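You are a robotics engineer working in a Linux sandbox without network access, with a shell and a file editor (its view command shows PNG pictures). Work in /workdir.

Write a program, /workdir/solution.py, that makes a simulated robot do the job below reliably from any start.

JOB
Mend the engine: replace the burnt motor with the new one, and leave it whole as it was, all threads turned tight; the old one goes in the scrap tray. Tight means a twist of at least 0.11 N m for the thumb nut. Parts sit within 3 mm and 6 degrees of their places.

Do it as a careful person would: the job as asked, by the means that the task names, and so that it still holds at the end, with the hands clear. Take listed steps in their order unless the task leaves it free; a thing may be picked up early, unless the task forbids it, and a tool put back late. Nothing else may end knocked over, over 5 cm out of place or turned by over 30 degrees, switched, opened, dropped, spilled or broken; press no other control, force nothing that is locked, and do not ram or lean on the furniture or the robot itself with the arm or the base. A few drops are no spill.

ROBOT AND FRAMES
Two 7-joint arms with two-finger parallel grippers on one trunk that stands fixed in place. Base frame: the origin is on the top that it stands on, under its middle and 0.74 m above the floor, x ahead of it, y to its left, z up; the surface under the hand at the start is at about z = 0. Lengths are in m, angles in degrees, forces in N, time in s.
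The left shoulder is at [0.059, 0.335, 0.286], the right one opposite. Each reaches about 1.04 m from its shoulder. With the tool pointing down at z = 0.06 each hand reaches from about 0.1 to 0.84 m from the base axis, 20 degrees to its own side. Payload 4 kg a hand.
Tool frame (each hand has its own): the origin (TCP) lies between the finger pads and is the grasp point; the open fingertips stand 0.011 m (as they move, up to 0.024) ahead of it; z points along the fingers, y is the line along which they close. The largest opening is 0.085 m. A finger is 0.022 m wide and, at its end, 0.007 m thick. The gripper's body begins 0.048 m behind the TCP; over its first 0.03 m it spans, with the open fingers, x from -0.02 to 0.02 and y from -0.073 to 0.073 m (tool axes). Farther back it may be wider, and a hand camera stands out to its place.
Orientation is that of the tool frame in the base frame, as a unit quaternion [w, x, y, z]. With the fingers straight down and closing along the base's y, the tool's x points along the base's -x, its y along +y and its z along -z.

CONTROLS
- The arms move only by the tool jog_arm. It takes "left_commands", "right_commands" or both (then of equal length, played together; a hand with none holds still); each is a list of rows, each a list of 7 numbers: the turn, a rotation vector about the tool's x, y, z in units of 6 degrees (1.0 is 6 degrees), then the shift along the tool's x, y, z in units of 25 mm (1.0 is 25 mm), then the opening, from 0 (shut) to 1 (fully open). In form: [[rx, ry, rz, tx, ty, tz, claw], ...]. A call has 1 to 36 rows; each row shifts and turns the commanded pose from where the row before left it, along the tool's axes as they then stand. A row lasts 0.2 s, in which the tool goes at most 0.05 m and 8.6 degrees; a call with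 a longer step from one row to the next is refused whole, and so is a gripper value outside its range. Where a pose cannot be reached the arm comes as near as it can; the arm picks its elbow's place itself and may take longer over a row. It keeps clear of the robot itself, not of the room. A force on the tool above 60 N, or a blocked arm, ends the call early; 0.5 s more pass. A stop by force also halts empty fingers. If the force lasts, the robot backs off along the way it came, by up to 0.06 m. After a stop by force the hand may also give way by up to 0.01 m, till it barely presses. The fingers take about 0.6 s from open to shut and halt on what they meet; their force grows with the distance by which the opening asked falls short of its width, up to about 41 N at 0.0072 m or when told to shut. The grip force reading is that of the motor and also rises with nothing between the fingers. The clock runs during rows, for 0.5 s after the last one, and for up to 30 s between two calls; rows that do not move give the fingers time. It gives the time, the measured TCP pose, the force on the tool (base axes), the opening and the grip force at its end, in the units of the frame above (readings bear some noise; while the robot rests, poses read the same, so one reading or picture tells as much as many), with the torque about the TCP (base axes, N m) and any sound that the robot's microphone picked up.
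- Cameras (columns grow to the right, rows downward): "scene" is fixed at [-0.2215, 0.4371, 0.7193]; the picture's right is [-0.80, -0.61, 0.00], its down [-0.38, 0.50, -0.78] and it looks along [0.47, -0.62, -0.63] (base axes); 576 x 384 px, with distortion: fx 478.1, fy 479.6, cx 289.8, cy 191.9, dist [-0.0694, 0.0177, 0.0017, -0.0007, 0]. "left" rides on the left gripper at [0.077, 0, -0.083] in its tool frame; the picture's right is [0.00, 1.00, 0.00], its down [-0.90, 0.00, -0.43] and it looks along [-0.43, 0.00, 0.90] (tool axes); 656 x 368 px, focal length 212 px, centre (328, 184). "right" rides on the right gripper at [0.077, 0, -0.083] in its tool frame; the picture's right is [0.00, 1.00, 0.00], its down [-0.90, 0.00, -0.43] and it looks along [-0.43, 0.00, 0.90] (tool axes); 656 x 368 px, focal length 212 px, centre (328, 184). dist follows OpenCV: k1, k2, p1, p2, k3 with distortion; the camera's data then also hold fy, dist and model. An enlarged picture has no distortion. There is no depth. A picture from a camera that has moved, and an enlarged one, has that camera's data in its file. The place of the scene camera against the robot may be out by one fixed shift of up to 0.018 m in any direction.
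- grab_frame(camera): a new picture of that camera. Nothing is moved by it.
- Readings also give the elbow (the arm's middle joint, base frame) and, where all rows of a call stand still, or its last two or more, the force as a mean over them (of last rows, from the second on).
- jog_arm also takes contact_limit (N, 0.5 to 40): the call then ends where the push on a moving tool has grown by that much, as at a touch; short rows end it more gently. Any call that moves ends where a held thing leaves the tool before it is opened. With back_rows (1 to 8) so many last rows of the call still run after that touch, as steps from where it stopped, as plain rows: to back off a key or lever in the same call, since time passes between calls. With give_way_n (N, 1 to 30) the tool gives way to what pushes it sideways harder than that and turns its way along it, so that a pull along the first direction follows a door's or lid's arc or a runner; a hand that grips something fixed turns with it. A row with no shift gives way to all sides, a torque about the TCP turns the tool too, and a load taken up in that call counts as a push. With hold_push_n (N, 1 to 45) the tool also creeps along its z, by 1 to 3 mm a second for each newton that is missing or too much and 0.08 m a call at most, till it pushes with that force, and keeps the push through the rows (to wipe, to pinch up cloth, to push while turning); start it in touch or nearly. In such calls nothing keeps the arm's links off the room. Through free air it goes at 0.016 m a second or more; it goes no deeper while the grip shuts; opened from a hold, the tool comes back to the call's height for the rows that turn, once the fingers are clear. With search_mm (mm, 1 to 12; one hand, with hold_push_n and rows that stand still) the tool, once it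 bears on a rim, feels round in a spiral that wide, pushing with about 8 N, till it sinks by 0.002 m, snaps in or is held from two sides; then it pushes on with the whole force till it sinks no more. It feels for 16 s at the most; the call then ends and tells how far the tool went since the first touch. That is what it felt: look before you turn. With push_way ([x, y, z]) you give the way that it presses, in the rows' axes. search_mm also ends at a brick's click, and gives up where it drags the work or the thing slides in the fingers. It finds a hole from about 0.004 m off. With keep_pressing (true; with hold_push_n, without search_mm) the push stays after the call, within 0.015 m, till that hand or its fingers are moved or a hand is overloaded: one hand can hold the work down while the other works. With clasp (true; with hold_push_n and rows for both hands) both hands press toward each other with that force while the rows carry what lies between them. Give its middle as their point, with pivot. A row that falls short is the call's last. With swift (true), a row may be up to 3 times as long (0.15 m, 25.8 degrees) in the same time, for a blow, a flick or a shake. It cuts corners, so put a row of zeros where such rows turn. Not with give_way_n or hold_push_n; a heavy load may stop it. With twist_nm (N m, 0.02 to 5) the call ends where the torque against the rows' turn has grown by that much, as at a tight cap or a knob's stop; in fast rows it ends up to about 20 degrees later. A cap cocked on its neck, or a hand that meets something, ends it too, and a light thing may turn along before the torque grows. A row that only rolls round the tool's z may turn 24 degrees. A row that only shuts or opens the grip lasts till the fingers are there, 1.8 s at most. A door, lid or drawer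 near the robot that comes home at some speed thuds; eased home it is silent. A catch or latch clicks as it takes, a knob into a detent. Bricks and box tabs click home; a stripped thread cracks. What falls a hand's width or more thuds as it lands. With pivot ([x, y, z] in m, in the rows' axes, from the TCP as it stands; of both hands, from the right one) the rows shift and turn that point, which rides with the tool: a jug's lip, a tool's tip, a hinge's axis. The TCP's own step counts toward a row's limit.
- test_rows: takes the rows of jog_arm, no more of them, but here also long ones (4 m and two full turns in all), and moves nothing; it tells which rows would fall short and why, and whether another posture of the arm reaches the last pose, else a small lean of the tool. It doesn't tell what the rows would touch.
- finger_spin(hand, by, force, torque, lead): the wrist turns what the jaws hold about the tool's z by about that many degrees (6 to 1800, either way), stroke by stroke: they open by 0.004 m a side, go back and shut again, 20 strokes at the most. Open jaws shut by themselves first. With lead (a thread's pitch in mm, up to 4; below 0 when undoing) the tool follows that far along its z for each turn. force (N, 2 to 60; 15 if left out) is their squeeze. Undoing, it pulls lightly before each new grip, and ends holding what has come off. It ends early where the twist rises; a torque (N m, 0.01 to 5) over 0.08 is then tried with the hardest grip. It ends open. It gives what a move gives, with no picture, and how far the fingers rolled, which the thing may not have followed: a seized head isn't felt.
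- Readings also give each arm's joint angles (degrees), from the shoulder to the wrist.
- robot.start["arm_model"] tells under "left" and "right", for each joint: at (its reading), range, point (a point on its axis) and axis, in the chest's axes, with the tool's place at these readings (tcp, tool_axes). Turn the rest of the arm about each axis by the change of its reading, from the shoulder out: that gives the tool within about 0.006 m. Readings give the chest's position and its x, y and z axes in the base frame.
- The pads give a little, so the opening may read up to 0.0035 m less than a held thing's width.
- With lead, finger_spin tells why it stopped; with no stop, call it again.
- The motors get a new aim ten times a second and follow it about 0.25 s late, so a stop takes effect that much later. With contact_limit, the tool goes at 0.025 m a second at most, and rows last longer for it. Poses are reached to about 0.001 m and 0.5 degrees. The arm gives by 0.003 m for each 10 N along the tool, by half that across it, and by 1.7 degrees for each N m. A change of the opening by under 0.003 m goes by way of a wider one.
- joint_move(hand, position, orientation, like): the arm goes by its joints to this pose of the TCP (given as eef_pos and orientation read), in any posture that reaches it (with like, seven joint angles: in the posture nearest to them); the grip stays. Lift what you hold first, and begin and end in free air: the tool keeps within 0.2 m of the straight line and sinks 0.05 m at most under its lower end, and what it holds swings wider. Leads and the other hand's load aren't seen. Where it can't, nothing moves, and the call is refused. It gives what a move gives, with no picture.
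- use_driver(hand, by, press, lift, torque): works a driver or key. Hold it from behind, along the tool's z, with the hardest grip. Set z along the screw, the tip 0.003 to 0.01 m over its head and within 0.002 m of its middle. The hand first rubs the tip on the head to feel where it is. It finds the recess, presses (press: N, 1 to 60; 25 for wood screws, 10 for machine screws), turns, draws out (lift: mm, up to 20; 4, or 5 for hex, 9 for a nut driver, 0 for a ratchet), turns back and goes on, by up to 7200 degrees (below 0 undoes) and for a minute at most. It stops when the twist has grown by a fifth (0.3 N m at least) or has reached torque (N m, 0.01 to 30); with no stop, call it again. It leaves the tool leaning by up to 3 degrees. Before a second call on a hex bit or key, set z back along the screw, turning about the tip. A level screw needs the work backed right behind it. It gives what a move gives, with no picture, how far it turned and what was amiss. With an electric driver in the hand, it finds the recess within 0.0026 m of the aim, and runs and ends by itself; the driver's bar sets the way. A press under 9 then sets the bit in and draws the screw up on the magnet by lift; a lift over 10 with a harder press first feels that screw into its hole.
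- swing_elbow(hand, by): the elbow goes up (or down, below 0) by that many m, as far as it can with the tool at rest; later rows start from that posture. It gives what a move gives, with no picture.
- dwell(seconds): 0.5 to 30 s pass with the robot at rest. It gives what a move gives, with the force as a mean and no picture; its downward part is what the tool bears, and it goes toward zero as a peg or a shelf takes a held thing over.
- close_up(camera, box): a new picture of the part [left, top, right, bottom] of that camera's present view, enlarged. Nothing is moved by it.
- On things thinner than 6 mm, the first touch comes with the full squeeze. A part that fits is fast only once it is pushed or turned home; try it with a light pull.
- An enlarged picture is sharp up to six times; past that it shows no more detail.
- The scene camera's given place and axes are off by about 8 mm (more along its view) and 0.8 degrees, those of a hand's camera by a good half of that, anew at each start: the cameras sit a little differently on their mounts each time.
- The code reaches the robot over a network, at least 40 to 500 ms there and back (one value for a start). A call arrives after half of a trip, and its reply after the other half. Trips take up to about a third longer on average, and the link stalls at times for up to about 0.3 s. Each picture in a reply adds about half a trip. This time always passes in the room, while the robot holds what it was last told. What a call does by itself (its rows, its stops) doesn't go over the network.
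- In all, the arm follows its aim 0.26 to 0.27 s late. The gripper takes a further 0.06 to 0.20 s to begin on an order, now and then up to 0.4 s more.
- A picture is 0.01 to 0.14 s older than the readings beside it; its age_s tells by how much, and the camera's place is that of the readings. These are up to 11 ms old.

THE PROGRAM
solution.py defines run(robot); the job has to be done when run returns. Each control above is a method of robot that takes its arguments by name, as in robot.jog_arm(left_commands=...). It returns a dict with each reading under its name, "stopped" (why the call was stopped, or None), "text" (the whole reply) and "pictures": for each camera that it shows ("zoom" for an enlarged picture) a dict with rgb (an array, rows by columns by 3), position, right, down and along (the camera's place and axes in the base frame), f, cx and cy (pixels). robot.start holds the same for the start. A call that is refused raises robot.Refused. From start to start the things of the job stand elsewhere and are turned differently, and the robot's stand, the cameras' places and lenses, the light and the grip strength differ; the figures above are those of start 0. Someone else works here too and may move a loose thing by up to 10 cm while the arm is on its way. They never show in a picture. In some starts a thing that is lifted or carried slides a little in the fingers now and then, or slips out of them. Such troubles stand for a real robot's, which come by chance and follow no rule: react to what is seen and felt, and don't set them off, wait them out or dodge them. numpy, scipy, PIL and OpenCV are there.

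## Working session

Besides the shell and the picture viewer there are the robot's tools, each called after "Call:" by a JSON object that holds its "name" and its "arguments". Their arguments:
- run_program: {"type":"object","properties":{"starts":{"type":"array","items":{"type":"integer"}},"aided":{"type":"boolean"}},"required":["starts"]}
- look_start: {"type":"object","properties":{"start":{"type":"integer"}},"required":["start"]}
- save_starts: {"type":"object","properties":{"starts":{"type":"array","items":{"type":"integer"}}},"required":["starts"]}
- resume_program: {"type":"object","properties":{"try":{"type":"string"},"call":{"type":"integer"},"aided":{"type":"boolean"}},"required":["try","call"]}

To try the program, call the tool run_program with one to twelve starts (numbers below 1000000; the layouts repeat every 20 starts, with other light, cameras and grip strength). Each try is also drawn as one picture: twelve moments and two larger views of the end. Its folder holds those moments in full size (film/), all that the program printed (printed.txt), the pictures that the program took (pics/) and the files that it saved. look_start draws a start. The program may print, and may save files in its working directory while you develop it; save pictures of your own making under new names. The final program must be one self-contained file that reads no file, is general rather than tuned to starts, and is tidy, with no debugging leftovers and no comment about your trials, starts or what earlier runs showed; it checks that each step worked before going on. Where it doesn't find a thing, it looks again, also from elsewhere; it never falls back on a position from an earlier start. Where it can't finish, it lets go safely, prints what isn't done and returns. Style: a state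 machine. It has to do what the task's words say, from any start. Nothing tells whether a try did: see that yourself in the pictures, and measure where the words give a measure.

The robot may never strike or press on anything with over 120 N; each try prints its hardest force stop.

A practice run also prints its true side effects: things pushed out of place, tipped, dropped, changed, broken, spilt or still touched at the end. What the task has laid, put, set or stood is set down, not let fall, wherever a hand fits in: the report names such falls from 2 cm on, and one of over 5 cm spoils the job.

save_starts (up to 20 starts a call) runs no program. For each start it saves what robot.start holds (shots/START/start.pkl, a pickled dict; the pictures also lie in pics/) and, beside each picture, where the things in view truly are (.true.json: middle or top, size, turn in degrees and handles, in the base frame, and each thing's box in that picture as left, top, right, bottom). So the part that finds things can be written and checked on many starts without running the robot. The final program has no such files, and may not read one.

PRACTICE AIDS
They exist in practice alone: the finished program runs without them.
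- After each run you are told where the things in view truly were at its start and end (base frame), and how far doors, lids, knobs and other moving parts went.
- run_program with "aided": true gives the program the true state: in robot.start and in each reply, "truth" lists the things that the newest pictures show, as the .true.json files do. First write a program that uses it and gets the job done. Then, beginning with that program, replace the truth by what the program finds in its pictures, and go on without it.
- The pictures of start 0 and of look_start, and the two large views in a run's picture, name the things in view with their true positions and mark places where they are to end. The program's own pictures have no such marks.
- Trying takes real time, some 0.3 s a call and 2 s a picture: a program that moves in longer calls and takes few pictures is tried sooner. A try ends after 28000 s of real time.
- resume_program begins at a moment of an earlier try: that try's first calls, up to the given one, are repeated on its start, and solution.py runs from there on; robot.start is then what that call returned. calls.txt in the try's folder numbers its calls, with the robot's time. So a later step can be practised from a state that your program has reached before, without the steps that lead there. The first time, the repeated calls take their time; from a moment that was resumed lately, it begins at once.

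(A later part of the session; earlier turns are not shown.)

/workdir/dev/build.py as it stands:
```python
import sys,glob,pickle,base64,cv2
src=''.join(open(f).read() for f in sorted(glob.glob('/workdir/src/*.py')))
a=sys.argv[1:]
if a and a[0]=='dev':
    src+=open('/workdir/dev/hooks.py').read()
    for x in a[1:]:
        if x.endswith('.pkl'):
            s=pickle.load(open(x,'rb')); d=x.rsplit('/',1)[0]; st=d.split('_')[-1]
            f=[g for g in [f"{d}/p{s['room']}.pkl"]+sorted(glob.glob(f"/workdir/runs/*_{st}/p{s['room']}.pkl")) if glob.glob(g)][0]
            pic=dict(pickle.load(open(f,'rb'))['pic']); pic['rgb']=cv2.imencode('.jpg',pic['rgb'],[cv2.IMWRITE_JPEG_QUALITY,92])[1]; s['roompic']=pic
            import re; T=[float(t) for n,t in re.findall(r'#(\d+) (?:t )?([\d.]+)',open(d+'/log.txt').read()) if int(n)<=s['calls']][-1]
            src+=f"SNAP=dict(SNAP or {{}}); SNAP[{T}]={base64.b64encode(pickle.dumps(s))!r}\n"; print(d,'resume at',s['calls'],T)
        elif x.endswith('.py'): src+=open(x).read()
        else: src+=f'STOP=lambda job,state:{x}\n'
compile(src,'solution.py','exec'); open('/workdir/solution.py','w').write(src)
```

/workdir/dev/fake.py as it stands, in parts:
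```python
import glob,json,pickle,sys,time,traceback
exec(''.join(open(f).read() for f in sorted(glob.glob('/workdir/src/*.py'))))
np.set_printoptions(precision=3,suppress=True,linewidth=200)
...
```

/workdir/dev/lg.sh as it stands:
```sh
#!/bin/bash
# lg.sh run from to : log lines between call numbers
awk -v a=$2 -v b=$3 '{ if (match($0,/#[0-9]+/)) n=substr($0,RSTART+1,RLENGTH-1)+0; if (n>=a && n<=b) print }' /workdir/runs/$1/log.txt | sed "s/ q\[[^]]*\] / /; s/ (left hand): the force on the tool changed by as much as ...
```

Call:
{"name": "resume_program", "arguments": {"try": "034_start306", "call": 369, "aided": true}}

```text
start 306: the program ran to its end; ended at 735 s after 79 calls; force stops 0; side effects: none; picture: runs/035_start306/film.png
truly, at the start (base frame, m): new motor middle [0.138, 0.149, 0.022], turned -74.0 degrees; engine body middle [0.18, -0.048, 0.085], turned -90.0 degrees; thumb nut middle [0.18, -0.033, 0.114], turned -90.0 degrees; thumb nut middle [0.18, -0.129, 0.114], turned -90.0 degrees; scrap tray inside top [0.18, -0.23, 0.013], turned -90.0 degrees; engine leaflet middle [0.462, -0.096, 0.133], turned -87.0 degrees; blue plug middle [0.426, -0.555, 0.007], turned -90.0 degrees; blue plug middle [0.426, -0.609, 0.007], turned -90.0 degrees; blue lead middle [0.301, -0.582, 0.003]
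truly, at the end (base frame, m): new motor middle [0.179, -0.079, 0.056], turned -90.0 degrees; motor clamp middle [0.179, -0.08, 0.066], turned -89.0 degrees; ballast block middle [0.179, -0.081, 0.08], turned -89.0 degrees; circuit board middle [0.519, 0.378, 0.006], turned -90.0 degrees; engine body middle [0.614, 0.373, 0.042], turned -90.0 degrees; thumb nut middle [0.421, 0.278, 0.008], turned -164.0 degrees; thumb nut middle [0.469, 0.278, 0.008], turned -60.0 degrees; burnt motor middle [0.183, -0.231, 0.026], turned -90.0 degrees; scrap tray inside top [0.18, -0.23, 0.013], turned -90.0 degrees; engine chassis middle [0.179, -0.049, 0.062], turned -89.0 degrees; service board middle [0.18, -0.05, 0.011], turned -90.0 degrees; scrap tray middle [0.18, -0.23, 0.019], turned -90.0 degrees; engine leaflet middle [0.462, -0.096, 0.133], turned -87.0 degrees; blue plug middle [0.426, -0.555, 0.007], turned -90.0 degrees; blue plug middle [0.426, -0.609, 0.007], turned -90.0 degrees; blue lead middle [0.301, -0.582, 0.003]
```

```bash
cd /workdir; cat dev/o1.txt; bash dev/lg.sh 035_start306 369 460 160 | grep -v 'FIT seatings' | head -70
```

```text
17 robot 763 cpu 32 pics 83 hits set() [] True FIN:new PIC:new MAK:new MEA:new PIC:new LAY:new PIC:new FIT:new MEA:new
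18 robot 746 cpu 27 pics 79 hits set() [] True FIN:new MEA:new PIC:new LAY:new PIC:new FIT:new MEA:new
14 robot 720 cpu 23 pics 79 hits {('load', 'new motor')} [] True FIN:new MEA:new PIC:new LAY:new PIC:new FIT:new MEA:new
3 robot 732 cpu 24 pics 79 hits set() [] True FIN:new MEA:new PIC:new LAY:new PIC:new FIT:new MEA:new
10 robot 707 cpu 22 pics 76 hits set() [] True FIN:new MEA:new PIC:new FIT:new MEA:new
11 robot 780 cpu 23 pics 82 hits set() [] True FIN:new PIC:new LAY:new PIC:new LAY:new MEA:new PIC:new FIT:new MEA:new
0 robot 731 cpu 21 pics 79 hits set() [] True FIN:new MEA:new PIC:new LAY:new PIC:new FIT:new MEA:new
1 robot 762 cpu 22 pics 82 hits set() [] True FIN:new PIC:new LAY:new PIC:new LAY:new MEA:new PIC:new FIT:new MEA:new
2 robot 745 cpu 22 pics 79 hits set() [] True FIN:new PIC:new LAY:new MEA:new PIC:new FIT:new MEA:new
4 robot 720 cpu 18 pics 79 hits set() [] True FIN:new MEA:new PIC:new LAY:new PIC:new FIT:new MEA:new
5 robot 735 cpu 21 pics 79 hits set() [] True FIN:new MEA:new PIC:new LAY:new PIC:new FIT:new MEA:new
6 robot 734 cpu 18 pics 79 hits set() [] True FIN:new MEA:new PIC:new LAY:new PIC:new FIT:new MEA:new
7 robot 742 cpu 25 pics 79 hits set() [] True FIN:new MEA:new PIC:new LAY:new PIC:new FIT:new MEA:new
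8 robot 746 cpu 20 pics 79 hits set() [] True FIN:new MEA:new PIC:new LAY:new PIC:new FIT:new MEA:new
9 robot 711 cpu 19 pics 76 hits set() [] True FIN:new MEA:new PIC:new FIT:new MEA:new
12 robot 718 cpu 22 pics 76 hits set() [] True FIN:new MEA:new PIC:new FIT:new MEA:new
13 robot 721 cpu 28 pics 76 hits set() [] True FIN:new MEA:new PIC:new FIT:new MEA:new
15 robot 737 cpu 24 pics 79 hits set() [] True FIN:new MEA:new PIC:new LAY:new PIC:new FIT:new MEA:new
16 robot 701 cpu 19 pics 77 hits set() [] True FIN:new MEA:new PIC:new FIT:new MEA:new
19 robot 738 cpu 23 pics 79 hits set() [] True FIN:new MEA:new PIC:new LAY:new PIC:new FIT:new MEA:new
PICK ballast block #370 t 613.5
MAKE_ROOM ballast block #370 t 613.5
PICK ballast block #370 t 613.5
MAKE_ROOM ballast block #370 t 613.5
 #373 640.3 l 15r w0 at [264.3 -61.5 127.1] [-180.2 0. 19.6] f[0.3, 0.1, -0.7] tz0.0 o0.1 
 FIT confirm ballast block pics [374] n 328 marks [0.82, 0.82, 0.82] [225.1 12.9 22.8] yaw -92.4 tilt 22.4 | ERR [ 0.1 0.9 -0.2] true yaw -92.0 tilt 26
 #375 644.8 l 18r w0 {cl: 5} at [232.5 -61.4 44.3] [-180.2 0. 20. ] f[0.1, -0.3, 0.1] tz0.01 o0.1 
 #376 647.5 l 11r w0 {cl: 8} at [233.7 -18.4 47.7] [-180.1 -0.1 20. ] f[0.2, -1.9, -1.0] tz0.05 o0.1 
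 #377 651.5 l 17r w0 {cl: 7} at [262.6 -18.6 127.4] [-180.1 0.3 20.1] f[0.3, 0.8, -0.2] tz0.01 o0.1 
FIND ballast block #377 t 651.5
 #378 653.6 SWING [0.2623, -0.0189, 0.1275] [40.7, 35.2, -11.6, 98.4, -10.1, 60.4, 135.0] [0.2482, 0.1759, 0.6296] None
 #381 655.1 l 4r w85 at [225.7 6.6 240.6] [-179.7 -0.1 -0.1] f[-0.4, -0.5, 0.2] tz0.0 o85.4 
 FIT locate ballast block pics [382] n 1122170 marks [0.52, 0.52, 0.4, 0.25] [235. 47. 15.2] yaw 89.8 tilt 0.0 | ERR [ 5. 1. -5.8] true yaw -90.0 tilt 23
 FIT locate ballast block pics [382] n 42135 marks [0.18, 0.18, 0.17, 0.17] [165. -50.3 126. ] yaw -89.8 tilt 6.6 | ERR [-65. -96.3 105. ] true yaw -90.0 tilt 2
 #385 671.4 l 4r w85 at [234.5 -3.5 124.9] [-180.3 0.2 0.1] f[-0.2, -0.5, 0.4] tz-0.01 o85.4 
 #389 672.8 l 3r w85 at [234.3 96.4 125.4] [-179.8 -0.6 -0.3] f[-0.1, 0.0, -0.1] tz0.04 o85.4 
 FIT locate ballast block pics [386, 390] n 12410 marks [0.71, 0.71, 0.43, 0.38] [229.9 46.3 21.8] yaw -90.2 tilt 22.9 | ERR [-0.1 0.3 0.8] true yaw -90.0 tilt 
MEASURE ballast block #390 t 672.8
 #393 675.7 l 5r w85 at [179.9 -29.1 189.8] [-180.2 0.5 0.1] f[0.1, 0.6, 0.6] tz-0.03 o85.4 
 #397 677.1 l 3r w85 at [ 178.2 -128.9 191.4] [-180.1 0.2 -0. ] f[0.6, 0.8, -0.5] tz0.01 o85.4 
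 FIT confirm chassis pics [394, 398] n 76 marks [0.59, 0.59, 0.59] [178.8 -48.5 62. ] yaw -89.3 tilt 0.1 | ERR [-0.2 0.5 -0. ] true yaw -89.0 tilt 0
PICK ballast block #398 t 677.1
 #401 683.5 l 16r w50 at [274.1 87.7 120.3] [-89.7 0.3 23. ] f[-0.2, -0.2, -0.1] tz0.02 o50.3 
 FIT confirm ballast block pics [402] n 328 marks [0.93, 0.93, 0.41] [230.2 46.2 21.7] yaw -90.4 tilt 22.9 | ERR [0.2 0.2 0.7] true yaw -90.0 tilt 23
 #403 687.9 l 18r w50 {cl: 6} at [237.3 87.8 42.2] [-90.5 0.6 23. ] f[0.1, -0.3, -0.2] tz-0.02 o50.3 
 #404 688.6 l 1r w50 at [238.8 87.5 42.3] [-90.4 0.8 22.6] f[-0.9, -0.7, -0.1] tz-0.02 o50.3 
 #405 689.9 l 1r w0 at [238.7 87.6 42. ] [-90.4 0.8 22.6] f[-0.1, 0.1, -0.4] tz0.04 o33.8 
 #406 691.9 l 7r w0 {cl: 7} at [240. 88. 76.4] [-90.4 0.7 22.6] f[0.4, 0.0, -3.1] tz-0.03 o33.8 
 HELD ballast block stayed True ready False | was [231.3 46.7 56.1] yaw -90.5 tilt 22.6 | ERR [0.3 0.7 1.1] true yaw -90.0 tilt 23 | now ERR [0.4 0.5 1. ] true 
 HOLD 0.034 False [-41.8 -0.1 27.7] [-0.1 -0. 0.1]
LAY_ASIDE ballast block #407 t 691.9
 #410 695.8 l 13r w0 at [463.2 421.7 63.3] [-90.4 0.2 -0. ] f[0.4, 0.4, -2.2] tz-0.02 o33.8 
 HELD ballast block stayed True ready False | was [463.1 380. 41.5] yaw -90.3 tilt 0.1 | ERR [ 0.1 -0. 0.5] true yaw -90.0 tilt 0 | now ERR [ 0.4 0.2 -0.5] tr
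 #412 697.9 l 6r w0 {cl: 5} at [461.3 420.6 33.7] [-90. -0.3 -0. ] f[-0.3, 0.6, -2.1] tz0.02 o33.8 
 #413 699.4 l 9r w0 {cl: 4} at [461.5 421.3 28.9] [-90. -0.2 0.1] f[1.1, -0.1, -3.4] tz0.0 o33.8 stop 5 C
 #414 700.4 l 1r w50 at [461.7 421.3 29. ] [-90. -0.2 0.1] f[-0.3, 0.3, 0.8] tz0.03 o49.6 
 #415 704.4 l 17r w50 {cl: 7} at [462.2 421.6 113.6] [-90. -0.2 -0. ] f[-0.3, 0.4, 0.3] tz0.01 o49.6 
 FIT confirm ballast block pics [416] n 328 marks [0.91, 0.91, 0.58] [461.8 379.7 6.1] yaw -90.1 tilt 0.1 | ERR [-0.2 0.7 0.1] true yaw -90.0 tilt 0
PICK ballast block #416 t 704.4
 #419 705.7 l 2r w50 at [461.1 379.6 110.4] [-90. 0.5 -0. ] f[0.7, -1.2, -0.7] tz0.01 o49.6 
 FIT confirm ballast block pics [420] n 328 marks [0.87, 0.87, 0.41] [461.8 379.1 6.1] yaw -90.1 tilt 0.1 | ERR [-0.2 0.1 0.1] true yaw -90.0 tilt 0
 #421 710.0 l 17r w50 {cl: 6} at [460.9 377.9 25.8] [-90. 0. -0.2] f[0.4, -0.7, 0.3] tz0.01 o49.6 
 #422 710.8 l 1r w50 at [461.8 378.6 25.8] [-90. 0. -0.2] f[0.0, -0.5, -0.3] tz-0.01 o49.6 
 #423 712.2 l 1r w0 at [462. 378.8 26. ] [-90.3 -0.2 0.2] f[0.2, 1.1, 1.1] tz0.02 o33.9 
 #424 713.4 l 3r w0 {cl: 7} at [462.2 379.6 40.5] [-90.4 -0.2 0.2] f[0.1, -0.2, -3.0] tz0.0 o33.9 
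 HELD ballast block stayed True ready True | was [462.1 379.8 20.6] yaw -90.4 tilt 0.2 | ERR [ 0.1 -0.2 0.6] true yaw -90.0 tilt 0 | now ERR [0.2 0.3 0.6] true 
 HOLD 0.034 True [ 0.8 -0. 25.9] [-0. -0. -0.]
FIT ballast block #425 t 713.4
 #427 718.8 l 17r w0 at [181.7 -80.6 151.9] [-89.4 0.1 0.1] f[-0.7, 0.7, -2.3] tz0.01 o33.9 
 #428 720.4 l 1r w0 at [178. -80.7 155. ] [-89.4 -0.2 -0.2] f[0.2, 0.3, -2.9] tz0.01 o33.9 
 HELD ballast block stayed False ready True | was [178.1 -80. 135.1] yaw -89.3 tilt 0.2 | ERR [0.1 0. 4.1] true yaw -89.0 tilt 0 | now ERR [0.4 0.2 0.9] true 
FIT ballast block #429 t 720.4
 #430 721.4 l 1r w0 {cl: 7} at [177.9 -80.2 160.5] [-89.4 -0.2 -0.2] f[0.3, -0.8, -2.2] tz-0.01 o33.9 
 #432 722.2 l 1r w0 at [179.1 -80.8 158.2] [-89.4 -0.5 0.3] f[-0.1, 1.0, -2.5] tz-0.01 o33.9 
 HELD ballast block stayed True ready True | was [179.3 -80.1 135. ] yaw -89.3 tilt 0.4 | ERR [ 0.3 -0.1 0. ] true yaw -89.0 tilt 0 | now ERR [0.3 0.3 0. ] true
 #434 723.5 l 2r w0 {cl: 5} at [177.3 -79.7 149.8] [-89.4 -0.3 -0.2] f[0.4, -0.2, -3.1] tz-0.06 o33.9 
 #435 724.3 l 1r w0 at [179.2 -80.7 148.4] [-89.4 -0.3 -0.2] f[0.0, 0.6, -2.1] tz0.04 o33.9 
 #436 725.0 l 1r w0 at [179.4 -80.8 150. ] [-89.4 -0.2 0.5] f[0.2, -0.3, -2.6] tz0.01 o33.9 
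 #437 725.8 l 1r w0 at [179.1 -80.9 149. ] [-89.4 -0.3 -0.2] f[-0.1, 0.0, -2.8] tz-0.03 o33.9 
 #438 729.9 l 17r w0 {cl: 5} at [179. -81.1 103.5] [-89.4 -0.3 -0.2] f[-0.2, 0.9, -3.6] tz-0.02 o33.9 stop 17 C
 #439 730.9 l 1r w50 at [178.9 -81.8 104. ] [-89.4 -0.3 -0.2] f[-0.4, -0.6, 0.1] tz0.02 o50.4 
MEASURE ballast block #439 t 730.9
 #440 732.3 l 4r w50 {cl: 7} at [179.6 -81.6 123.8] [-89.4 -0.3 -0.2] f[0.2, 0.0, 0.4] tz0.04 o50.4 
 #443 733.8 l 3r w85 at [228.9 -77.9 191.6] [-89.8 -0.1 0.1] f[0.2, -0.1, 0.8] tz0.02 o85.2 
 #447 735.2 l 3r w85 at [130.1 -80.7 193.4] [-89.8 -0.1 -0.1] f[-0.3, 0.1, -0.8] tz-0.02 o85.2 
 FIT confirm chassis pics [444, 448] n 76 marks [0.63, 0.63, 0.62] [179.2 -48.8 62.1] yaw -89.2 tilt 0.3 | ERR [0.2 0.2 0.1] true yaw -89.0 tilt 0
 FIT confirm ballast block pics [444, 448] n 76 marks [0.91, 0.91, 0.9] [179. -80.4 80.3] yaw -89.4 tilt 0.3 | ERR [0. 0.6 0.3] true yaw -89.0 tilt 0
END 735.2
```

```bash
cd /workdir && cp -r src dev/src_v35 && python3 dev/build.py && awk 'length>120' solution.py; python3 -m pyflakes solution.py 2>/dev/null; grep -n 'open(\|pickle\|truth\|STAGE\|drag' solution.py; md5sum solution.py; sed 's#/workdir/src/#/workdir/dev/src_v32/#' dev/fake.py > /tmp/fake_old.py; OMP_NUM_THREADS=1 python3 /tmp/fake_old.py 14
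```

```text
46c6c14d00830f03e0efe19a979408ff  solution.py
14 robot 720 cpu 19 pics 79 hits {('load', 'new motor')} [] True FIN:new MEA:new PIC:new LAY:new PIC:new FIT:new MEA:new
```

Call:
{"name": "run_program", "arguments": {"starts": [1001,1017,1018,1003,1010,1011,1014,1006,1007,1012,1016,1019]}}

```text
start 1001: the program ran to its end; ended at 1259 s after 580 calls; force stops 0; side effects: none; picture: runs/036_start1001/film.png
truly, at the start (base frame, m): new motor middle [0.289, 0.201, 0.012], turned 94.0 degrees; engine body middle [0.18, 0.052, 0.085], turned -90.0 degrees; thumb nut middle [0.18, 0.067, 0.114], turned -90.0 degrees; thumb nut middle [0.18, -0.029, 0.114], turned -90.0 degrees; scrap tray inside top [0.18, -0.13, 0.013], turned -90.0 degrees; engine leaflet middle [0.44, -0.009, 0.133], turned -91.0 degrees; scrap tray middle [0.18, -0.13, 0.019], turned -90.0 degrees; engine chassis middle [0.18, 0.05, 0.062], turned -90.0 degrees; blue plug middle [0.426, -0.455, 0.007], turned -90.0 degrees; service board middle [0.18, 0.05, 0.011], turned -90.0 degrees
truly, at the end (base frame, m): new motor middle [0.18, 0.02, 0.056], turned -90.0 degrees; engine body middle [0.181, 0.051, 0.085], turned -91.0 degrees; thumb nut middle [0.18, 0.067, 0.114], turned -152.0 degrees; thumb nut middle [0.18, -0.029, 0.114], turned 53.0 degrees; burnt motor middle [0.181, -0.133, 0.026], turned -90.0 degrees; scrap tray inside top [0.18, -0.131, 0.013], turned -90.0 degrees; scrap tray middle [0.18, -0.131, 0.019], turned -90.0 degrees; engine chassis middle [0.18, 0.05, 0.062], turned -90.0 degrees; service board middle [0.18, 0.049, 0.011], turned -90.0 degrees; blue plug middle [0.426, -0.509, 0.007], turned -90.0 degrees; blue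 plug middle [0.426, -0.455, 0.007], turned -90.0 degrees; purple plug middle [0.426, -0.561, 0.007], turned -90.0 degrees; blue lead middle [0.301, -0.482, 0.003]; engine leaflet middle [0.44, -0.009, 0.133], turned -91.0 degrees; purple plug middle [0.426, -0.615, 0.007], turned -90.0 degrees; purple lead middle [0.301, -0.588, 0.003]
LAY_ASIDE, front nut: it has slipped out of the fingers
The engine is mended, both nuts are tight and the burnt motor is in the scrap tray.

start 1017: the program ran to its end; ended at 1082 s after 584 calls; force stops 0; side effects: none; picture: runs/036_start1017/film.png
truly, at the start (base frame, m): new motor middle [0.07, 0.022, 0.012], turned 81.0 degrees; engine body middle [0.18, 0.052, 0.085], turned -90.0 degrees; thumb nut middle [0.18, 0.067, 0.114], turned -90.0 degrees; thumb nut middle [0.18, -0.029, 0.114], turned -90.0 degrees; scrap tray inside top [0.18, -0.13, 0.013], turned -90.0 degrees; engine leaflet middle [0.457, 0.082, 0.133], turned -76.0 degrees; scrap tray middle [0.18, -0.13, 0.019], turned -90.0 degrees; engine chassis middle [0.18, 0.05, 0.062], turned -90.0 degrees; service board middle [0.18, 0.05, 0.011], turned -90.0 degrees
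truly, at the end (base frame, m): engine body middle [0.179, 0.051, 0.085], turned -90.0 degrees; thumb nut middle [0.179, 0.067, 0.114], turned -56.0 degrees; thumb nut middle [0.179, -0.029, 0.114], turned 166.0 degrees; burnt motor middle [0.182, -0.132, 0.026], turned -90.0 degrees; scrap tray inside top [0.18, -0.13, 0.013], turned -90.0 degrees; scrap tray middle [0.18, -0.13, 0.019], turned -90.0 degrees; engine chassis middle [0.179, 0.05, 0.062], turned -90.0 degrees; service board middle [0.181, 0.05, 0.011], turned -90.0 degrees; blue plug middle [0.426, -0.509, 0.007], turned -90.0 degrees; blue plug middle [0.426, -0.455, 0.007], turned -90.0 degrees; purple plug middle [0.426, -0.561, 0.007], turned -90.0 degrees; blue lead middle [0.301, -0.482, 0.003]; purple plug middle [0.426, -0.615, 0.007], turned -90.0 degrees; purple lead middle [0.301, -0.588, 0.003]; engine leaflet middle [0.457, 0.082, 0.133], turned -76.0 degrees; green plug middle [0.426, -0.667, 0.007], turned -90.0 degrees
The engine is mended, both nuts are tight and the burnt motor is in the scrap tray.

start 1018: the program ran to its end; ended at 1429 s after 760 calls; force stops 0; side effects: none; picture: runs/036_start1018/film.png
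truly, at the start (base frame, m): new motor middle [0.05, 0.1, 0.013], turned -132.0 degrees; engine body middle [0.18, 0.052, 0.085], turned -90.0 degrees; thumb nut middle [0.18, 0.067, 0.114], turned -90.0 degrees; thumb nut middle [0.18, -0.029, 0.114], turned -90.0 degrees; scrap tray inside top [0.18, -0.13, 0.013], turned -90.0 degrees; engine leaflet middle [0.478, 0.1, 0.133], turned -85.0 degrees; scrap tray middle [0.18, -0.13, 0.019], turned -90.0 degrees; engine chassis middle [0.18, 0.05, 0.062], turned -90.0 degrees; service board middle [0.18, 0.05, 0.011], turned -90.0 degrees
truly, at the end (base frame, m): engine body middle [0.181, 0.053, 0.085], turned -89.0 degrees; thumb nut middle [0.182, -0.029, 0.114], turned 55.0 degrees; burnt motor middle [0.181, -0.132, 0.026], turned -90.0 degrees; scrap tray inside top [0.181, -0.13, 0.013], turned -90.0 degrees; scrap tray middle [0.181, -0.13, 0.019], turned -90.0 degrees; engine chassis middle [0.18, 0.05, 0.062], turned -88.0 degrees; service board middle [0.181, 0.05, 0.011], turned -90.0 degrees; blue plug middle [0.426, -0.509, 0.007], turned -90.0 degrees; blue plug middle [0.426, -0.455, 0.007], turned -90.0 degrees; purple plug middle [0.426, -0.561, 0.007], turned -90.0 degrees; blue lead middle [0.301, -0.482, 0.003]; purple plug middle [0.426, -0.615, 0.007], turned -90.0 degrees; purple lead middle [0.301, -0.588, 0.003]; green plug middle [0.426, -0.667, 0.007], turned -90.0 degrees; engine leaflet middle [0.478, 0.1, 0.133], turned -85.0 degrees; green lead middle [0.301, -0.694, 0.003]
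truly, parts that move: door lever turns from 0 (shut) to 40 (open) degrees: -0 at the start, -0 to -0 on the way, -0 at the end
PICK, new motor: the fingers did not close on it
FIT, ballast block: the hand did not get there (stopped in row 7 (left hand): the held thing left the tool; the commanded pose is now the measured one)
FIT, circuit board: the hand did not get there (stopped in row 20 (left hand): the held thing left the tool; the commanded pose is now the measured one)
The engine is mended, both nuts are tight and the burnt motor is in the scrap tray.

start 1003: the program ran to its end; ended at 982 s after 539 calls; force stops 0; side effects: none; picture: runs/036_start1003/film.png
truly, at the start (base frame, m): new motor middle [0.275, 0.119, 0.018], turned 138.0 degrees; engine body middle [0.18, 0.052, 0.085], turned -90.0 degrees; thumb nut middle [0.18, 0.067, 0.114], turned -90.0 degrees; thumb nut middle [0.18, -0.029, 0.114], turned -90.0 degrees; scrap tray inside top [0.18, -0.13, 0.013], turned -90.0 degrees; engine leaflet middle [0.423, 0.048, 0.133], turned -91.0 degrees; scrap tray middle [0.18, -0.13, 0.019], turned -90.0 degrees; engine chassis middle [0.18, 0.05, 0.062], turned -90.0 degrees; service board middle [0.18, 0.05, 0.011], turned -90.0 degrees
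truly, at the end (base frame, m): new motor middle [0.18, 0.019, 0.056], turned -90.0 degrees; engine body middle [0.181, 0.051, 0.085], turned -90.0 degrees; thumb nut middle [0.18, 0.066, 0.114], turned -178.0 degrees; thumb nut middle [0.18, -0.03, 0.114], turned 174.0 degrees; burnt motor middle [0.183, -0.13, 0.026], turned -90.0 degrees; scrap tray inside top [0.18, -0.13, 0.013], turned -90.0 degrees; scrap tray middle [0.18, -0.13, 0.019], turned -90.0 degrees; engine chassis middle [0.18, 0.049, 0.062], turned -90.0 degrees; service board middle [0.18, 0.05, 0.011], turned -90.0 degrees; blue plug middle [0.426, -0.509, 0.007], turned -90.0 degrees; blue plug middle [0.426, -0.455, 0.007], turned -90.0 degrees; purple plug middle [0.426, -0.561, 0.007], turned -90.0 degrees; blue lead middle [0.301, -0.482, 0.003]; purple plug middle [0.426, -0.615, 0.007], turned -90.0 degrees; purple lead middle [0.301, -0.588, 0.003]; engine leaflet middle [0.423, 0.048, 0.133], turned -91.0 degrees
SURVEY: the hand did not get there (out of reach)
The engine is mended, both nuts are tight and the burnt motor is in the scrap tray.

start 1010: the program ran to its end; ended at 1371 s after 628 calls; force stops 0; side effects: none; picture: runs/036_start1010/film.png
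truly, at the start (base frame, m): new motor middle [0.302, 0.145, 0.013], turned 76.0 degrees; engine body middle [0.18, 0.052, 0.085], turned -90.0 degrees; thumb nut middle [0.18, 0.067, 0.114], turned -90.0 degrees; thumb nut middle [0.18, -0.029, 0.114], turned -90.0 degrees; scrap tray inside top [0.18, -0.13, 0.013], turned -90.0 degrees; engine leaflet middle [0.448, 0.034, 0.133], turned -87.0 degrees; scrap tray middle [0.18, -0.13, 0.019], turned -90.0 degrees; engine chassis middle [0.18, 0.05, 0.062], turned -90.0 degrees; blue plug middle [0.426, -0.455, 0.007], turned -90.0 degrees
truly, at the end (base frame, m): new motor middle [0.179, 0.02, 0.056], turned -90.0 degrees; engine body middle [0.179, 0.051, 0.085], turned -90.0 degrees; thumb nut middle [0.179, 0.067, 0.114], turned -178.0 degrees; thumb nut middle [0.179, -0.029, 0.114], turned -142.0 degrees; burnt motor middle [0.183, -0.131, 0.026], turned -90.0 degrees; scrap tray inside top [0.18, -0.13, 0.013], turned -90.0 degrees; scrap tray middle [0.18, -0.13, 0.019], turned -90.0 degrees; engine chassis middle [0.179, 0.05, 0.062], turned -90.0 degrees; engine leaflet middle [0.448, 0.034, 0.133], turned -87.0 degrees; service board middle [0.18, 0.05, 0.011], turned -90.0 degrees; blue plug middle [0.426, -0.509, 0.007], turned -90.0 degrees; blue plug middle [0.426, -0.455, 0.007], turned -90.0 degrees; purple plug middle [0.426, -0.561, 0.007], turned -90.0 degrees; blue lead middle [0.301, -0.482, 0.003]; purple plug middle [0.426, -0.615, 0.007], turned -90.0 degrees; purple lead middle [0.301, -0.588, 0.003]
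LAY_ASIDE, rear nut: the hand did not get there (stopped in row 31 (left hand): the held thing left the tool; the commanded pose is now the measured one)
PICK, rear nut: it has slipped out of the fingers
LAY_ASIDE, rear nut: the hand did not get there (stopped in row 13 (left hand): the held thing left the tool; the commanded pose is now the measured one)
The engine is mended, both nuts are tight and the burnt motor is in the scrap tray.

start 1011: the program ran to its end; ended at 1007 s after 534 calls; force stops 0; side effects: none; picture: runs/036_start1011/film.png
truly, at the start (base frame, m): new motor middle [0.282, 0.128, 0.012], turned 90.0 degrees; engine body middle [0.18, -0.048, 0.085], turned -90.0 degrees; thumb nut middle [0.18, -0.033, 0.114], turned -90.0 degrees; thumb nut middle [0.18, -0.129, 0.114], turned -90.0 degrees; engine leaflet middle [0.42, -0.063, 0.133], turned -88.0 degrees; blue plug middle [0.426, -0.555, 0.007], turned -90.0 degrees; blue plug middle [0.426, -0.609, 0.007], turned -90.0 degrees; purple plug middle [0.426, -0.661, 0.007], turned -90.0 degrees; blue lead middle [0.301, -0.582, 0.003]; purple plug middle [0.426, -0.715, 0.007], turned -90.0 degrees
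truly, at the end (base frame, m): engine body middle [0.181, -0.048, 0.085], turned -90.0 degrees; thumb nut middle [0.18, -0.033, 0.114], turned 175.0 degrees; thumb nut middle [0.18, -0.129, 0.114], turned -158.0 degrees; burnt motor middle [0.182, -0.23, 0.026], turned -90.0 degrees; scrap tray inside top [0.18, -0.23, 0.013], turned -90.0 degrees; scrap tray middle [0.18, -0.23, 0.019], turned -90.0 degrees; engine chassis middle [0.18, -0.05, 0.062], turned -90.0 degrees; engine leaflet middle [0.42, -0.063, 0.133], turned -88.0 degrees; service board middle [0.18, -0.05, 0.011], turned -90.0 degrees; blue plug middle [0.426, -0.555, 0.007], turned -90.0 degrees; blue plug middle [0.426, -0.609, 0.007], turned -90.0 degrees; blue lead middle [0.301, -0.582, 0.003]; purple plug middle [0.426, -0.661, 0.007], turned -90.0 degrees; purple lead middle [0.301, -0.688, 0.003]; purple plug middle [0.426, -0.715, 0.007], turned -90.0 degrees
The engine is mended, both nuts are tight and the burnt motor is in the scrap tray.

start 1014: the program ran to its end; ended at 1036 s after 527 calls; force stops 0; side effects: none; picture: runs/036_start1014/film.png
truly, at the start (base frame, m): new motor middle [0.103, 0.188, 0.022], turned -40.0 degrees; engine body middle [0.18, 0.052, 0.085], turned -90.0 degrees; thumb nut middle [0.18, 0.067, 0.114], turned -90.0 degrees; thumb nut middle [0.18, -0.029, 0.114], turned -90.0 degrees; scrap tray inside top [0.18, -0.13, 0.013], turned -90.0 degrees; engine leaflet middle [0.473, 0.06, 0.133], turned -81.0 degrees; scrap tray middle [0.18, -0.13, 0.019], turned -90.0 degrees; engine chassis middle [0.18, 0.05, 0.062], turned -90.0 degrees; service board middle [0.18, 0.05, 0.011], turned -90.0 degrees
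truly, at the end (base frame, m): engine body middle [0.18, 0.052, 0.085], turned -91.0 degrees; thumb nut middle [0.179, 0.066, 0.114], turned 175.0 degrees; thumb nut middle [0.179, -0.03, 0.114], turned 173.0 degrees; burnt motor middle [0.181, -0.13, 0.026], turned -90.0 degrees; scrap tray inside top [0.18, -0.13, 0.013], turned -90.0 degrees; scrap tray middle [0.18, -0.13, 0.019], turned -90.0 degrees; engine chassis middle [0.179, 0.049, 0.062], turned -90.0 degrees; service board middle [0.18, 0.05, 0.011], turned -90.0 degrees; blue plug middle [0.426, -0.509, 0.007], turned -90.0 degrees; blue plug middle [0.426, -0.455, 0.007], turned -90.0 degrees; purple plug middle [0.426, -0.561, 0.007], turned -90.0 degrees; blue lead middle [0.301, -0.482, 0.003]; purple plug middle [0.426, -0.615, 0.007], turned -90.0 degrees; purple lead middle [0.301, -0.588, 0.003]; green plug middle [0.426, -0.667, 0.007], turned -90.0 degrees; green lead middle [0.301, -0.694, 0.003]
The engine is mended, both nuts are tight and the burnt motor is in the scrap tray.

start 1006: the program ran to its end; ended at 1048 s after 586 calls; force stops 0; side effects: none; picture: runs/036_start1006/film.png
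truly, at the start (base frame, m): new motor middle [0.138, 0.149, 0.022], turned -74.0 degrees; engine body middle [0.18, -0.048, 0.085], turned -90.0 degrees; thumb nut middle [0.18, -0.033, 0.114], turned -90.0 degrees; thumb nut middle [0.18, -0.129, 0.114], turned -90.0 degrees; engine leaflet middle [0.462, -0.096, 0.133], turned -87.0 degrees; blue plug middle [0.426, -0.555, 0.007], turned -90.0 degrees; scrap tray middle [0.18, -0.23, 0.019], turned -90.0 degrees; blue plug middle [0.426, -0.609, 0.007], turned -90.0 degrees; blue lead middle [0.301, -0.582, 0.003]; engine chassis middle [0.18, -0.05, 0.062], turned -90.0 degrees
truly, at the end (base frame, m): engine body middle [0.18, -0.049, 0.085], turned -89.0 degrees; thumb nut middle [0.179, -0.033, 0.114], turned 179.0 degrees; thumb nut middle [0.18, -0.129, 0.114], turned -179.0 degrees; burnt motor middle [0.183, -0.23, 0.026], turned -90.0 degrees; scrap tray inside top [0.181, -0.23, 0.013], turned -90.0 degrees; scrap tray middle [0.181, -0.23, 0.019], turned -90.0 degrees; engine chassis middle [0.179, -0.05, 0.062], turned -89.0 degrees; engine leaflet middle [0.462, -0.096, 0.133], turned -87.0 degrees; service board middle [0.18, -0.05, 0.011], turned -90.0 degrees; blue plug middle [0.426, -0.555, 0.007], turned -90.0 degrees; blue plug middle [0.426, -0.609, 0.007], turned -90.0 degrees; blue lead middle [0.301, -0.582, 0.003]; purple plug middle [0.426, -0.661, 0.007], turned -90.0 degrees; purple lead middle [0.301, -0.688, 0.003]; purple plug middle [0.426, -0.715, 0.007], turned -90.0 degrees
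PICK, new motor: the fingers did not close on it
FIT, ballast block: the hand did not get there (stopped in row 16 (left hand): the held thing left the tool; the commanded pose is now the measured one)
The engine is mended, both nuts are tight and the burnt motor is in the scrap tray.

start 1007: the program ran to its end; ended at 1828 s after 920 calls; force stops 0; side effects: none; picture: runs/036_start1007/film.png
truly, at the start (base frame, m): new motor middle [0.247, 0.286, 0.013], turned -49.0 degrees; engine body middle [0.18, 0.002, 0.085], turned -90.0 degrees; thumb nut middle [0.18, 0.017, 0.114], turned -90.0 degrees; thumb nut middle [0.18, -0.079, 0.114], turned -90.0 degrees; scrap tray inside top [0.18, -0.18, 0.013], turned -90.0 degrees; engine leaflet middle [0.428, 0.007, 0.133], turned -75.0 degrees; engine chassis middle [0.18, 0.0, 0.062], turned -90.0 degrees; service board middle [0.18, 0.0, 0.011], turned -90.0 degrees; scrap tray middle [0.18, -0.18, 0.019], turned -90.0 degrees
truly, at the end (base frame, m): new motor middle [0.18, -0.03, 0.056], turned -90.0 degrees; engine body middle [0.181, 0.002, 0.085], turned -90.0 degrees; thumb nut middle [0.18, 0.016, 0.114], turned -1.0 degrees; thumb nut middle [0.18, -0.08, 0.114], turned 171.0 degrees; burnt motor middle [0.183, -0.182, 0.026], turned -90.0 degrees; scrap tray inside top [0.181, -0.181, 0.013], turned -90.0 degrees; scrap tray middle [0.181, -0.181, 0.019], turned -90.0 degrees; engine chassis middle [0.18, -0.001, 0.062], turned -90.0 degrees; service board middle [0.181, -0.001, 0.011], turned -90.0 degrees; engine leaflet middle [0.428, 0.007, 0.133], turned -75.0 degrees; blue plug middle [0.426, -0.505, 0.007], turned -90.0 degrees; blue plug middle [0.426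, -0.559, 0.007], turned -90.0 degrees; blue lead middle [0.301, -0.532, 0.003]; purple plug middle [0.426, -0.611, 0.007], turned -90.0 degrees; purple lead middle [0.301, -0.638, 0.003]; purple plug middle [0.426, -0.665, 0.007], turned -90.0 degrees
MEASURE, body: the chassis is not where it was
PICK, front nut: the fingers did not close on it
The engine is mended, both nuts are tight and the burnt motor is in the scrap tray.

start 1012: the program ran to its end; ended at 984 s after 546 calls; force stops 0; side effects: none; picture: runs/036_start1012/film.png
truly, at the start (base frame, m): new motor middle [0.297, -0.012, 0.013], turned -126.0 degrees; engine body middle [0.18, -0.048, 0.085], turned -90.0 degrees; thumb nut middle [0.18, -0.033, 0.114], turned -90.0 degrees; thumb nut middle [0.18, -0.129, 0.114], turned -90.0 degrees; scrap tray inside top [0.18, -0.23, 0.013], turned -90.0 degrees; engine leaflet middle [0.465, -0.019, 0.133], turned -93.0 degrees; blue plug middle [0.426, -0.555, 0.007], turned -90.0 degrees; blue plug middle [0.426, -0.609, 0.007], turned -90.0 degrees; blue lead middle [0.301, -0.582, 0.003]; purple plug middle [0.426, -0.661, 0.007], turned -90.0 degrees; purple plug middle [0.426, -0.715, 0.007], turned -90.0 degrees; purple lead middle [0.301, -0.688, 0.003]
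truly, at the end (base frame, m): new motor middle [0.18, -0.08, 0.056], turned -90.0 degrees; engine body middle [0.18, -0.049, 0.085], turned -90.0 degrees; thumb nut middle [0.18, -0.034, 0.114], turned 143.0 degrees; thumb nut middle [0.18, -0.13, 0.114], turned 174.0 degrees; burnt motor middle [0.18, -0.23, 0.026], turned -90.0 degrees; scrap tray inside top [0.18, -0.23, 0.013], turned -90.0 degrees; scrap tray middle [0.18, -0.23, 0.019], turned -90.0 degrees; engine chassis middle [0.18, -0.051, 0.062], turned -90.0 degrees; service board middle [0.18, -0.05, 0.011], turned -90.0 degrees; blue plug middle [0.426, -0.555, 0.007], turned -90.0 degrees; blue plug middle [0.426, -0.609, 0.007], turned -90.0 degrees; blue lead middle [0.301, -0.582, 0.003]; purple plug middle [0.426, -0.661, 0.007], turned -90.0 degrees; engine leaflet middle [0.465, -0.019, 0.133], turned -93.0 degrees; purple lead middle [0.301, -0.688, 0.003]; purple plug middle [0.426, -0.715, 0.007], turned -90.0 degrees
The engine is mended, both nuts are tight and the burnt motor is in the scrap tray.

start 1016: the program ran to its end; ended at 990 s after 564 calls; force stops 0; side effects: none; picture: runs/036_start1016/film.png
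truly, at the start (base frame, m): new motor middle [0.314, 0.027, 0.013], turned -87.0 degrees; engine body middle [0.18, 0.052, 0.085], turned -90.0 degrees; thumb nut middle [0.18, 0.067, 0.114], turned -90.0 degrees; thumb nut middle [0.18, -0.029, 0.114], turned -90.0 degrees; scrap tray inside top [0.18, -0.13, 0.013], turned -90.0 degrees; engine leaflet middle [0.48, 0.04, 0.133], turned -87.0 degrees; engine chassis middle [0.18, 0.05, 0.062], turned -90.0 degrees; scrap tray middle [0.18, -0.13, 0.019], turned -90.0 degrees; service board middle [0.18, 0.05, 0.011], turned -90.0 degrees
truly, at the end (base frame, m): new motor middle [0.181, 0.02, 0.056], turned -90.0 degrees; engine body middle [0.181, 0.05, 0.085], turned -90.0 degrees; thumb nut middle [0.181, 0.066, 0.114], turned -135.0 degrees; thumb nut middle [0.181, -0.03, 0.114], turned -164.0 degrees; burnt motor middle [0.182, -0.132, 0.026], turned -90.0 degrees; scrap tray inside top [0.181, -0.13, 0.013], turned -90.0 degrees; scrap tray middle [0.181, -0.13, 0.019], turned -90.0 degrees; engine chassis middle [0.181, 0.049, 0.062], turned -90.0 degrees; service board middle [0.18, 0.05, 0.011], turned -90.0 degrees; blue plug middle [0.426, -0.509, 0.007], turned -90.0 degrees; blue plug middle [0.426, -0.455, 0.007], turned -90.0 degrees; purple plug middle [0.426, -0.561, 0.007], turned -90.0 degrees; blue lead middle [0.301, -0.482, 0.003]; purple plug middle [0.426, -0.615, 0.007], turned -90.0 degrees; engine leaflet middle [0.48, 0.04, 0.133], turned -87.0 degrees; purple lead middle [0.301, -0.588, 0.003]
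The engine is mended, both nuts are tight and the burnt motor is in the scrap tray.

start 1019: the program ran to its end; ended at 1294 s after 717 calls; force stops 0; side effects: none; picture: runs/036_start1019/film.png
truly, at the start (base frame, m): new motor middle [0.147, 0.247, 0.022], turned 109.0 degrees; engine body middle [0.18, 0.052, 0.085], turned -90.0 degrees; thumb nut middle [0.18, 0.067, 0.114], turned -90.0 degrees; thumb nut middle [0.18, -0.029, 0.114], turned -90.0 degrees; scrap tray inside top [0.18, -0.13, 0.013], turned -90.0 degrees; engine leaflet middle [0.41, 0.05, 0.133], turned -89.0 degrees; engine chassis middle [0.18, 0.05, 0.062], turned -90.0 degrees; scrap tray middle [0.18, -0.13, 0.019], turned -90.0 degrees; service board middle [0.18, 0.05, 0.011], turned -90.0 degrees
truly, at the end (base frame, m): new motor middle [0.18, 0.018, 0.056], turned -90.0 degrees; engine body middle [0.18, 0.051, 0.085], turned -89.0 degrees; thumb nut middle [0.18, 0.066, 0.114], turned -178.0 degrees; thumb nut middle [0.18, -0.03, 0.114], turned 176.0 degrees; burnt motor middle [0.181, -0.13, 0.026], turned -89.0 degrees; scrap tray inside top [0.18, -0.13, 0.013], turned -90.0 degrees; scrap tray middle [0.18, -0.13, 0.019], turned -90.0 degrees; engine chassis middle [0.18, 0.049, 0.062], turned -90.0 degrees; engine leaflet middle [0.41, 0.05, 0.133], turned -89.0 degrees; service board middle [0.18, 0.05, 0.011], turned -90.0 degrees; blue plug middle [0.426, -0.509, 0.007], turned -90.0 degrees; blue plug middle [0.426, -0.455, 0.007], turned -90.0 degrees; purple plug middle [0.426, -0.561, 0.007], turned -90.0 degrees; blue lead middle [0.301, -0.482, 0.003]; purple plug middle [0.426, -0.615, 0.007], turned -90.0 degrees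; purple lead middle [0.301, -0.588, 0.003]
truly, parts that move: door lever turns from 0 (shut) to 40 (open) degrees: -0 at the start, -0 to -0 on the way, -0 at the end
LAY_ASIDE, new motor: the hand did not get there (stopped in row 18 (left hand): the held thing left the tool; the commanded pose is now the measured one)
FIT, new motor: the hand did not get there (stopped in row 21 (left hand): the held thing left the tool; the commanded pose is now the measured one)
PICK, ballast block: it is not where it was
The engine is mended, both nuts are tight and the burnt motor is in the scrap tray.
```

```bash
cd /workdir; md5sum solution.py; ls runs/036_start1018 runs/036_start1018/film; ls runs/036_start1018/pics | grep png | tail -6; for d in runs/036_start*; do echo "$d $(grep -c 'rose to the torque' $d/calls.txt) $(grep -c finger_spin $d/calls.txt)"; done; tail -5 runs/036_start1018/calls.txt | cut -c1-200
```

```text
46c6c14d00830f03e0efe19a979408ff  solution.py
runs/036_start1018:
calls.txt
film
film.png
pics
printed.txt
solution.py

runs/036_start1018/film:
00_0s.png
01_50s.png
02_97s.png
03_165s.png
04_234s.png
05_324s.png
06_454s.png
07_642s.png
08_850s.png
09_1048s.png
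10_1243s.png
11_1429s.png
792_zoom.png
798_zoom.png
802_zoom.png
806_zoom.png
810_zoom.png
815_zoom.png
runs/036_start1001 0 2
runs/036_start1003 0 2
runs/036_start1006 0 2
runs/036_start1007 0 4
runs/036_start1010 0 2
runs/036_start1011 0 2
runs/036_start1012 0 2
runs/036_start1014 0 2
runs/036_start1016 0 2
runs/036_start1017 0 2
runs/036_start1018 0 2
runs/036_start1019 0 2
756 1424.9 s jog_arm
757 1425.1 s close_up
758 1426.0 s test_rows
759 1427.8 s jog_arm
760 1428.7 s jog_arm
```

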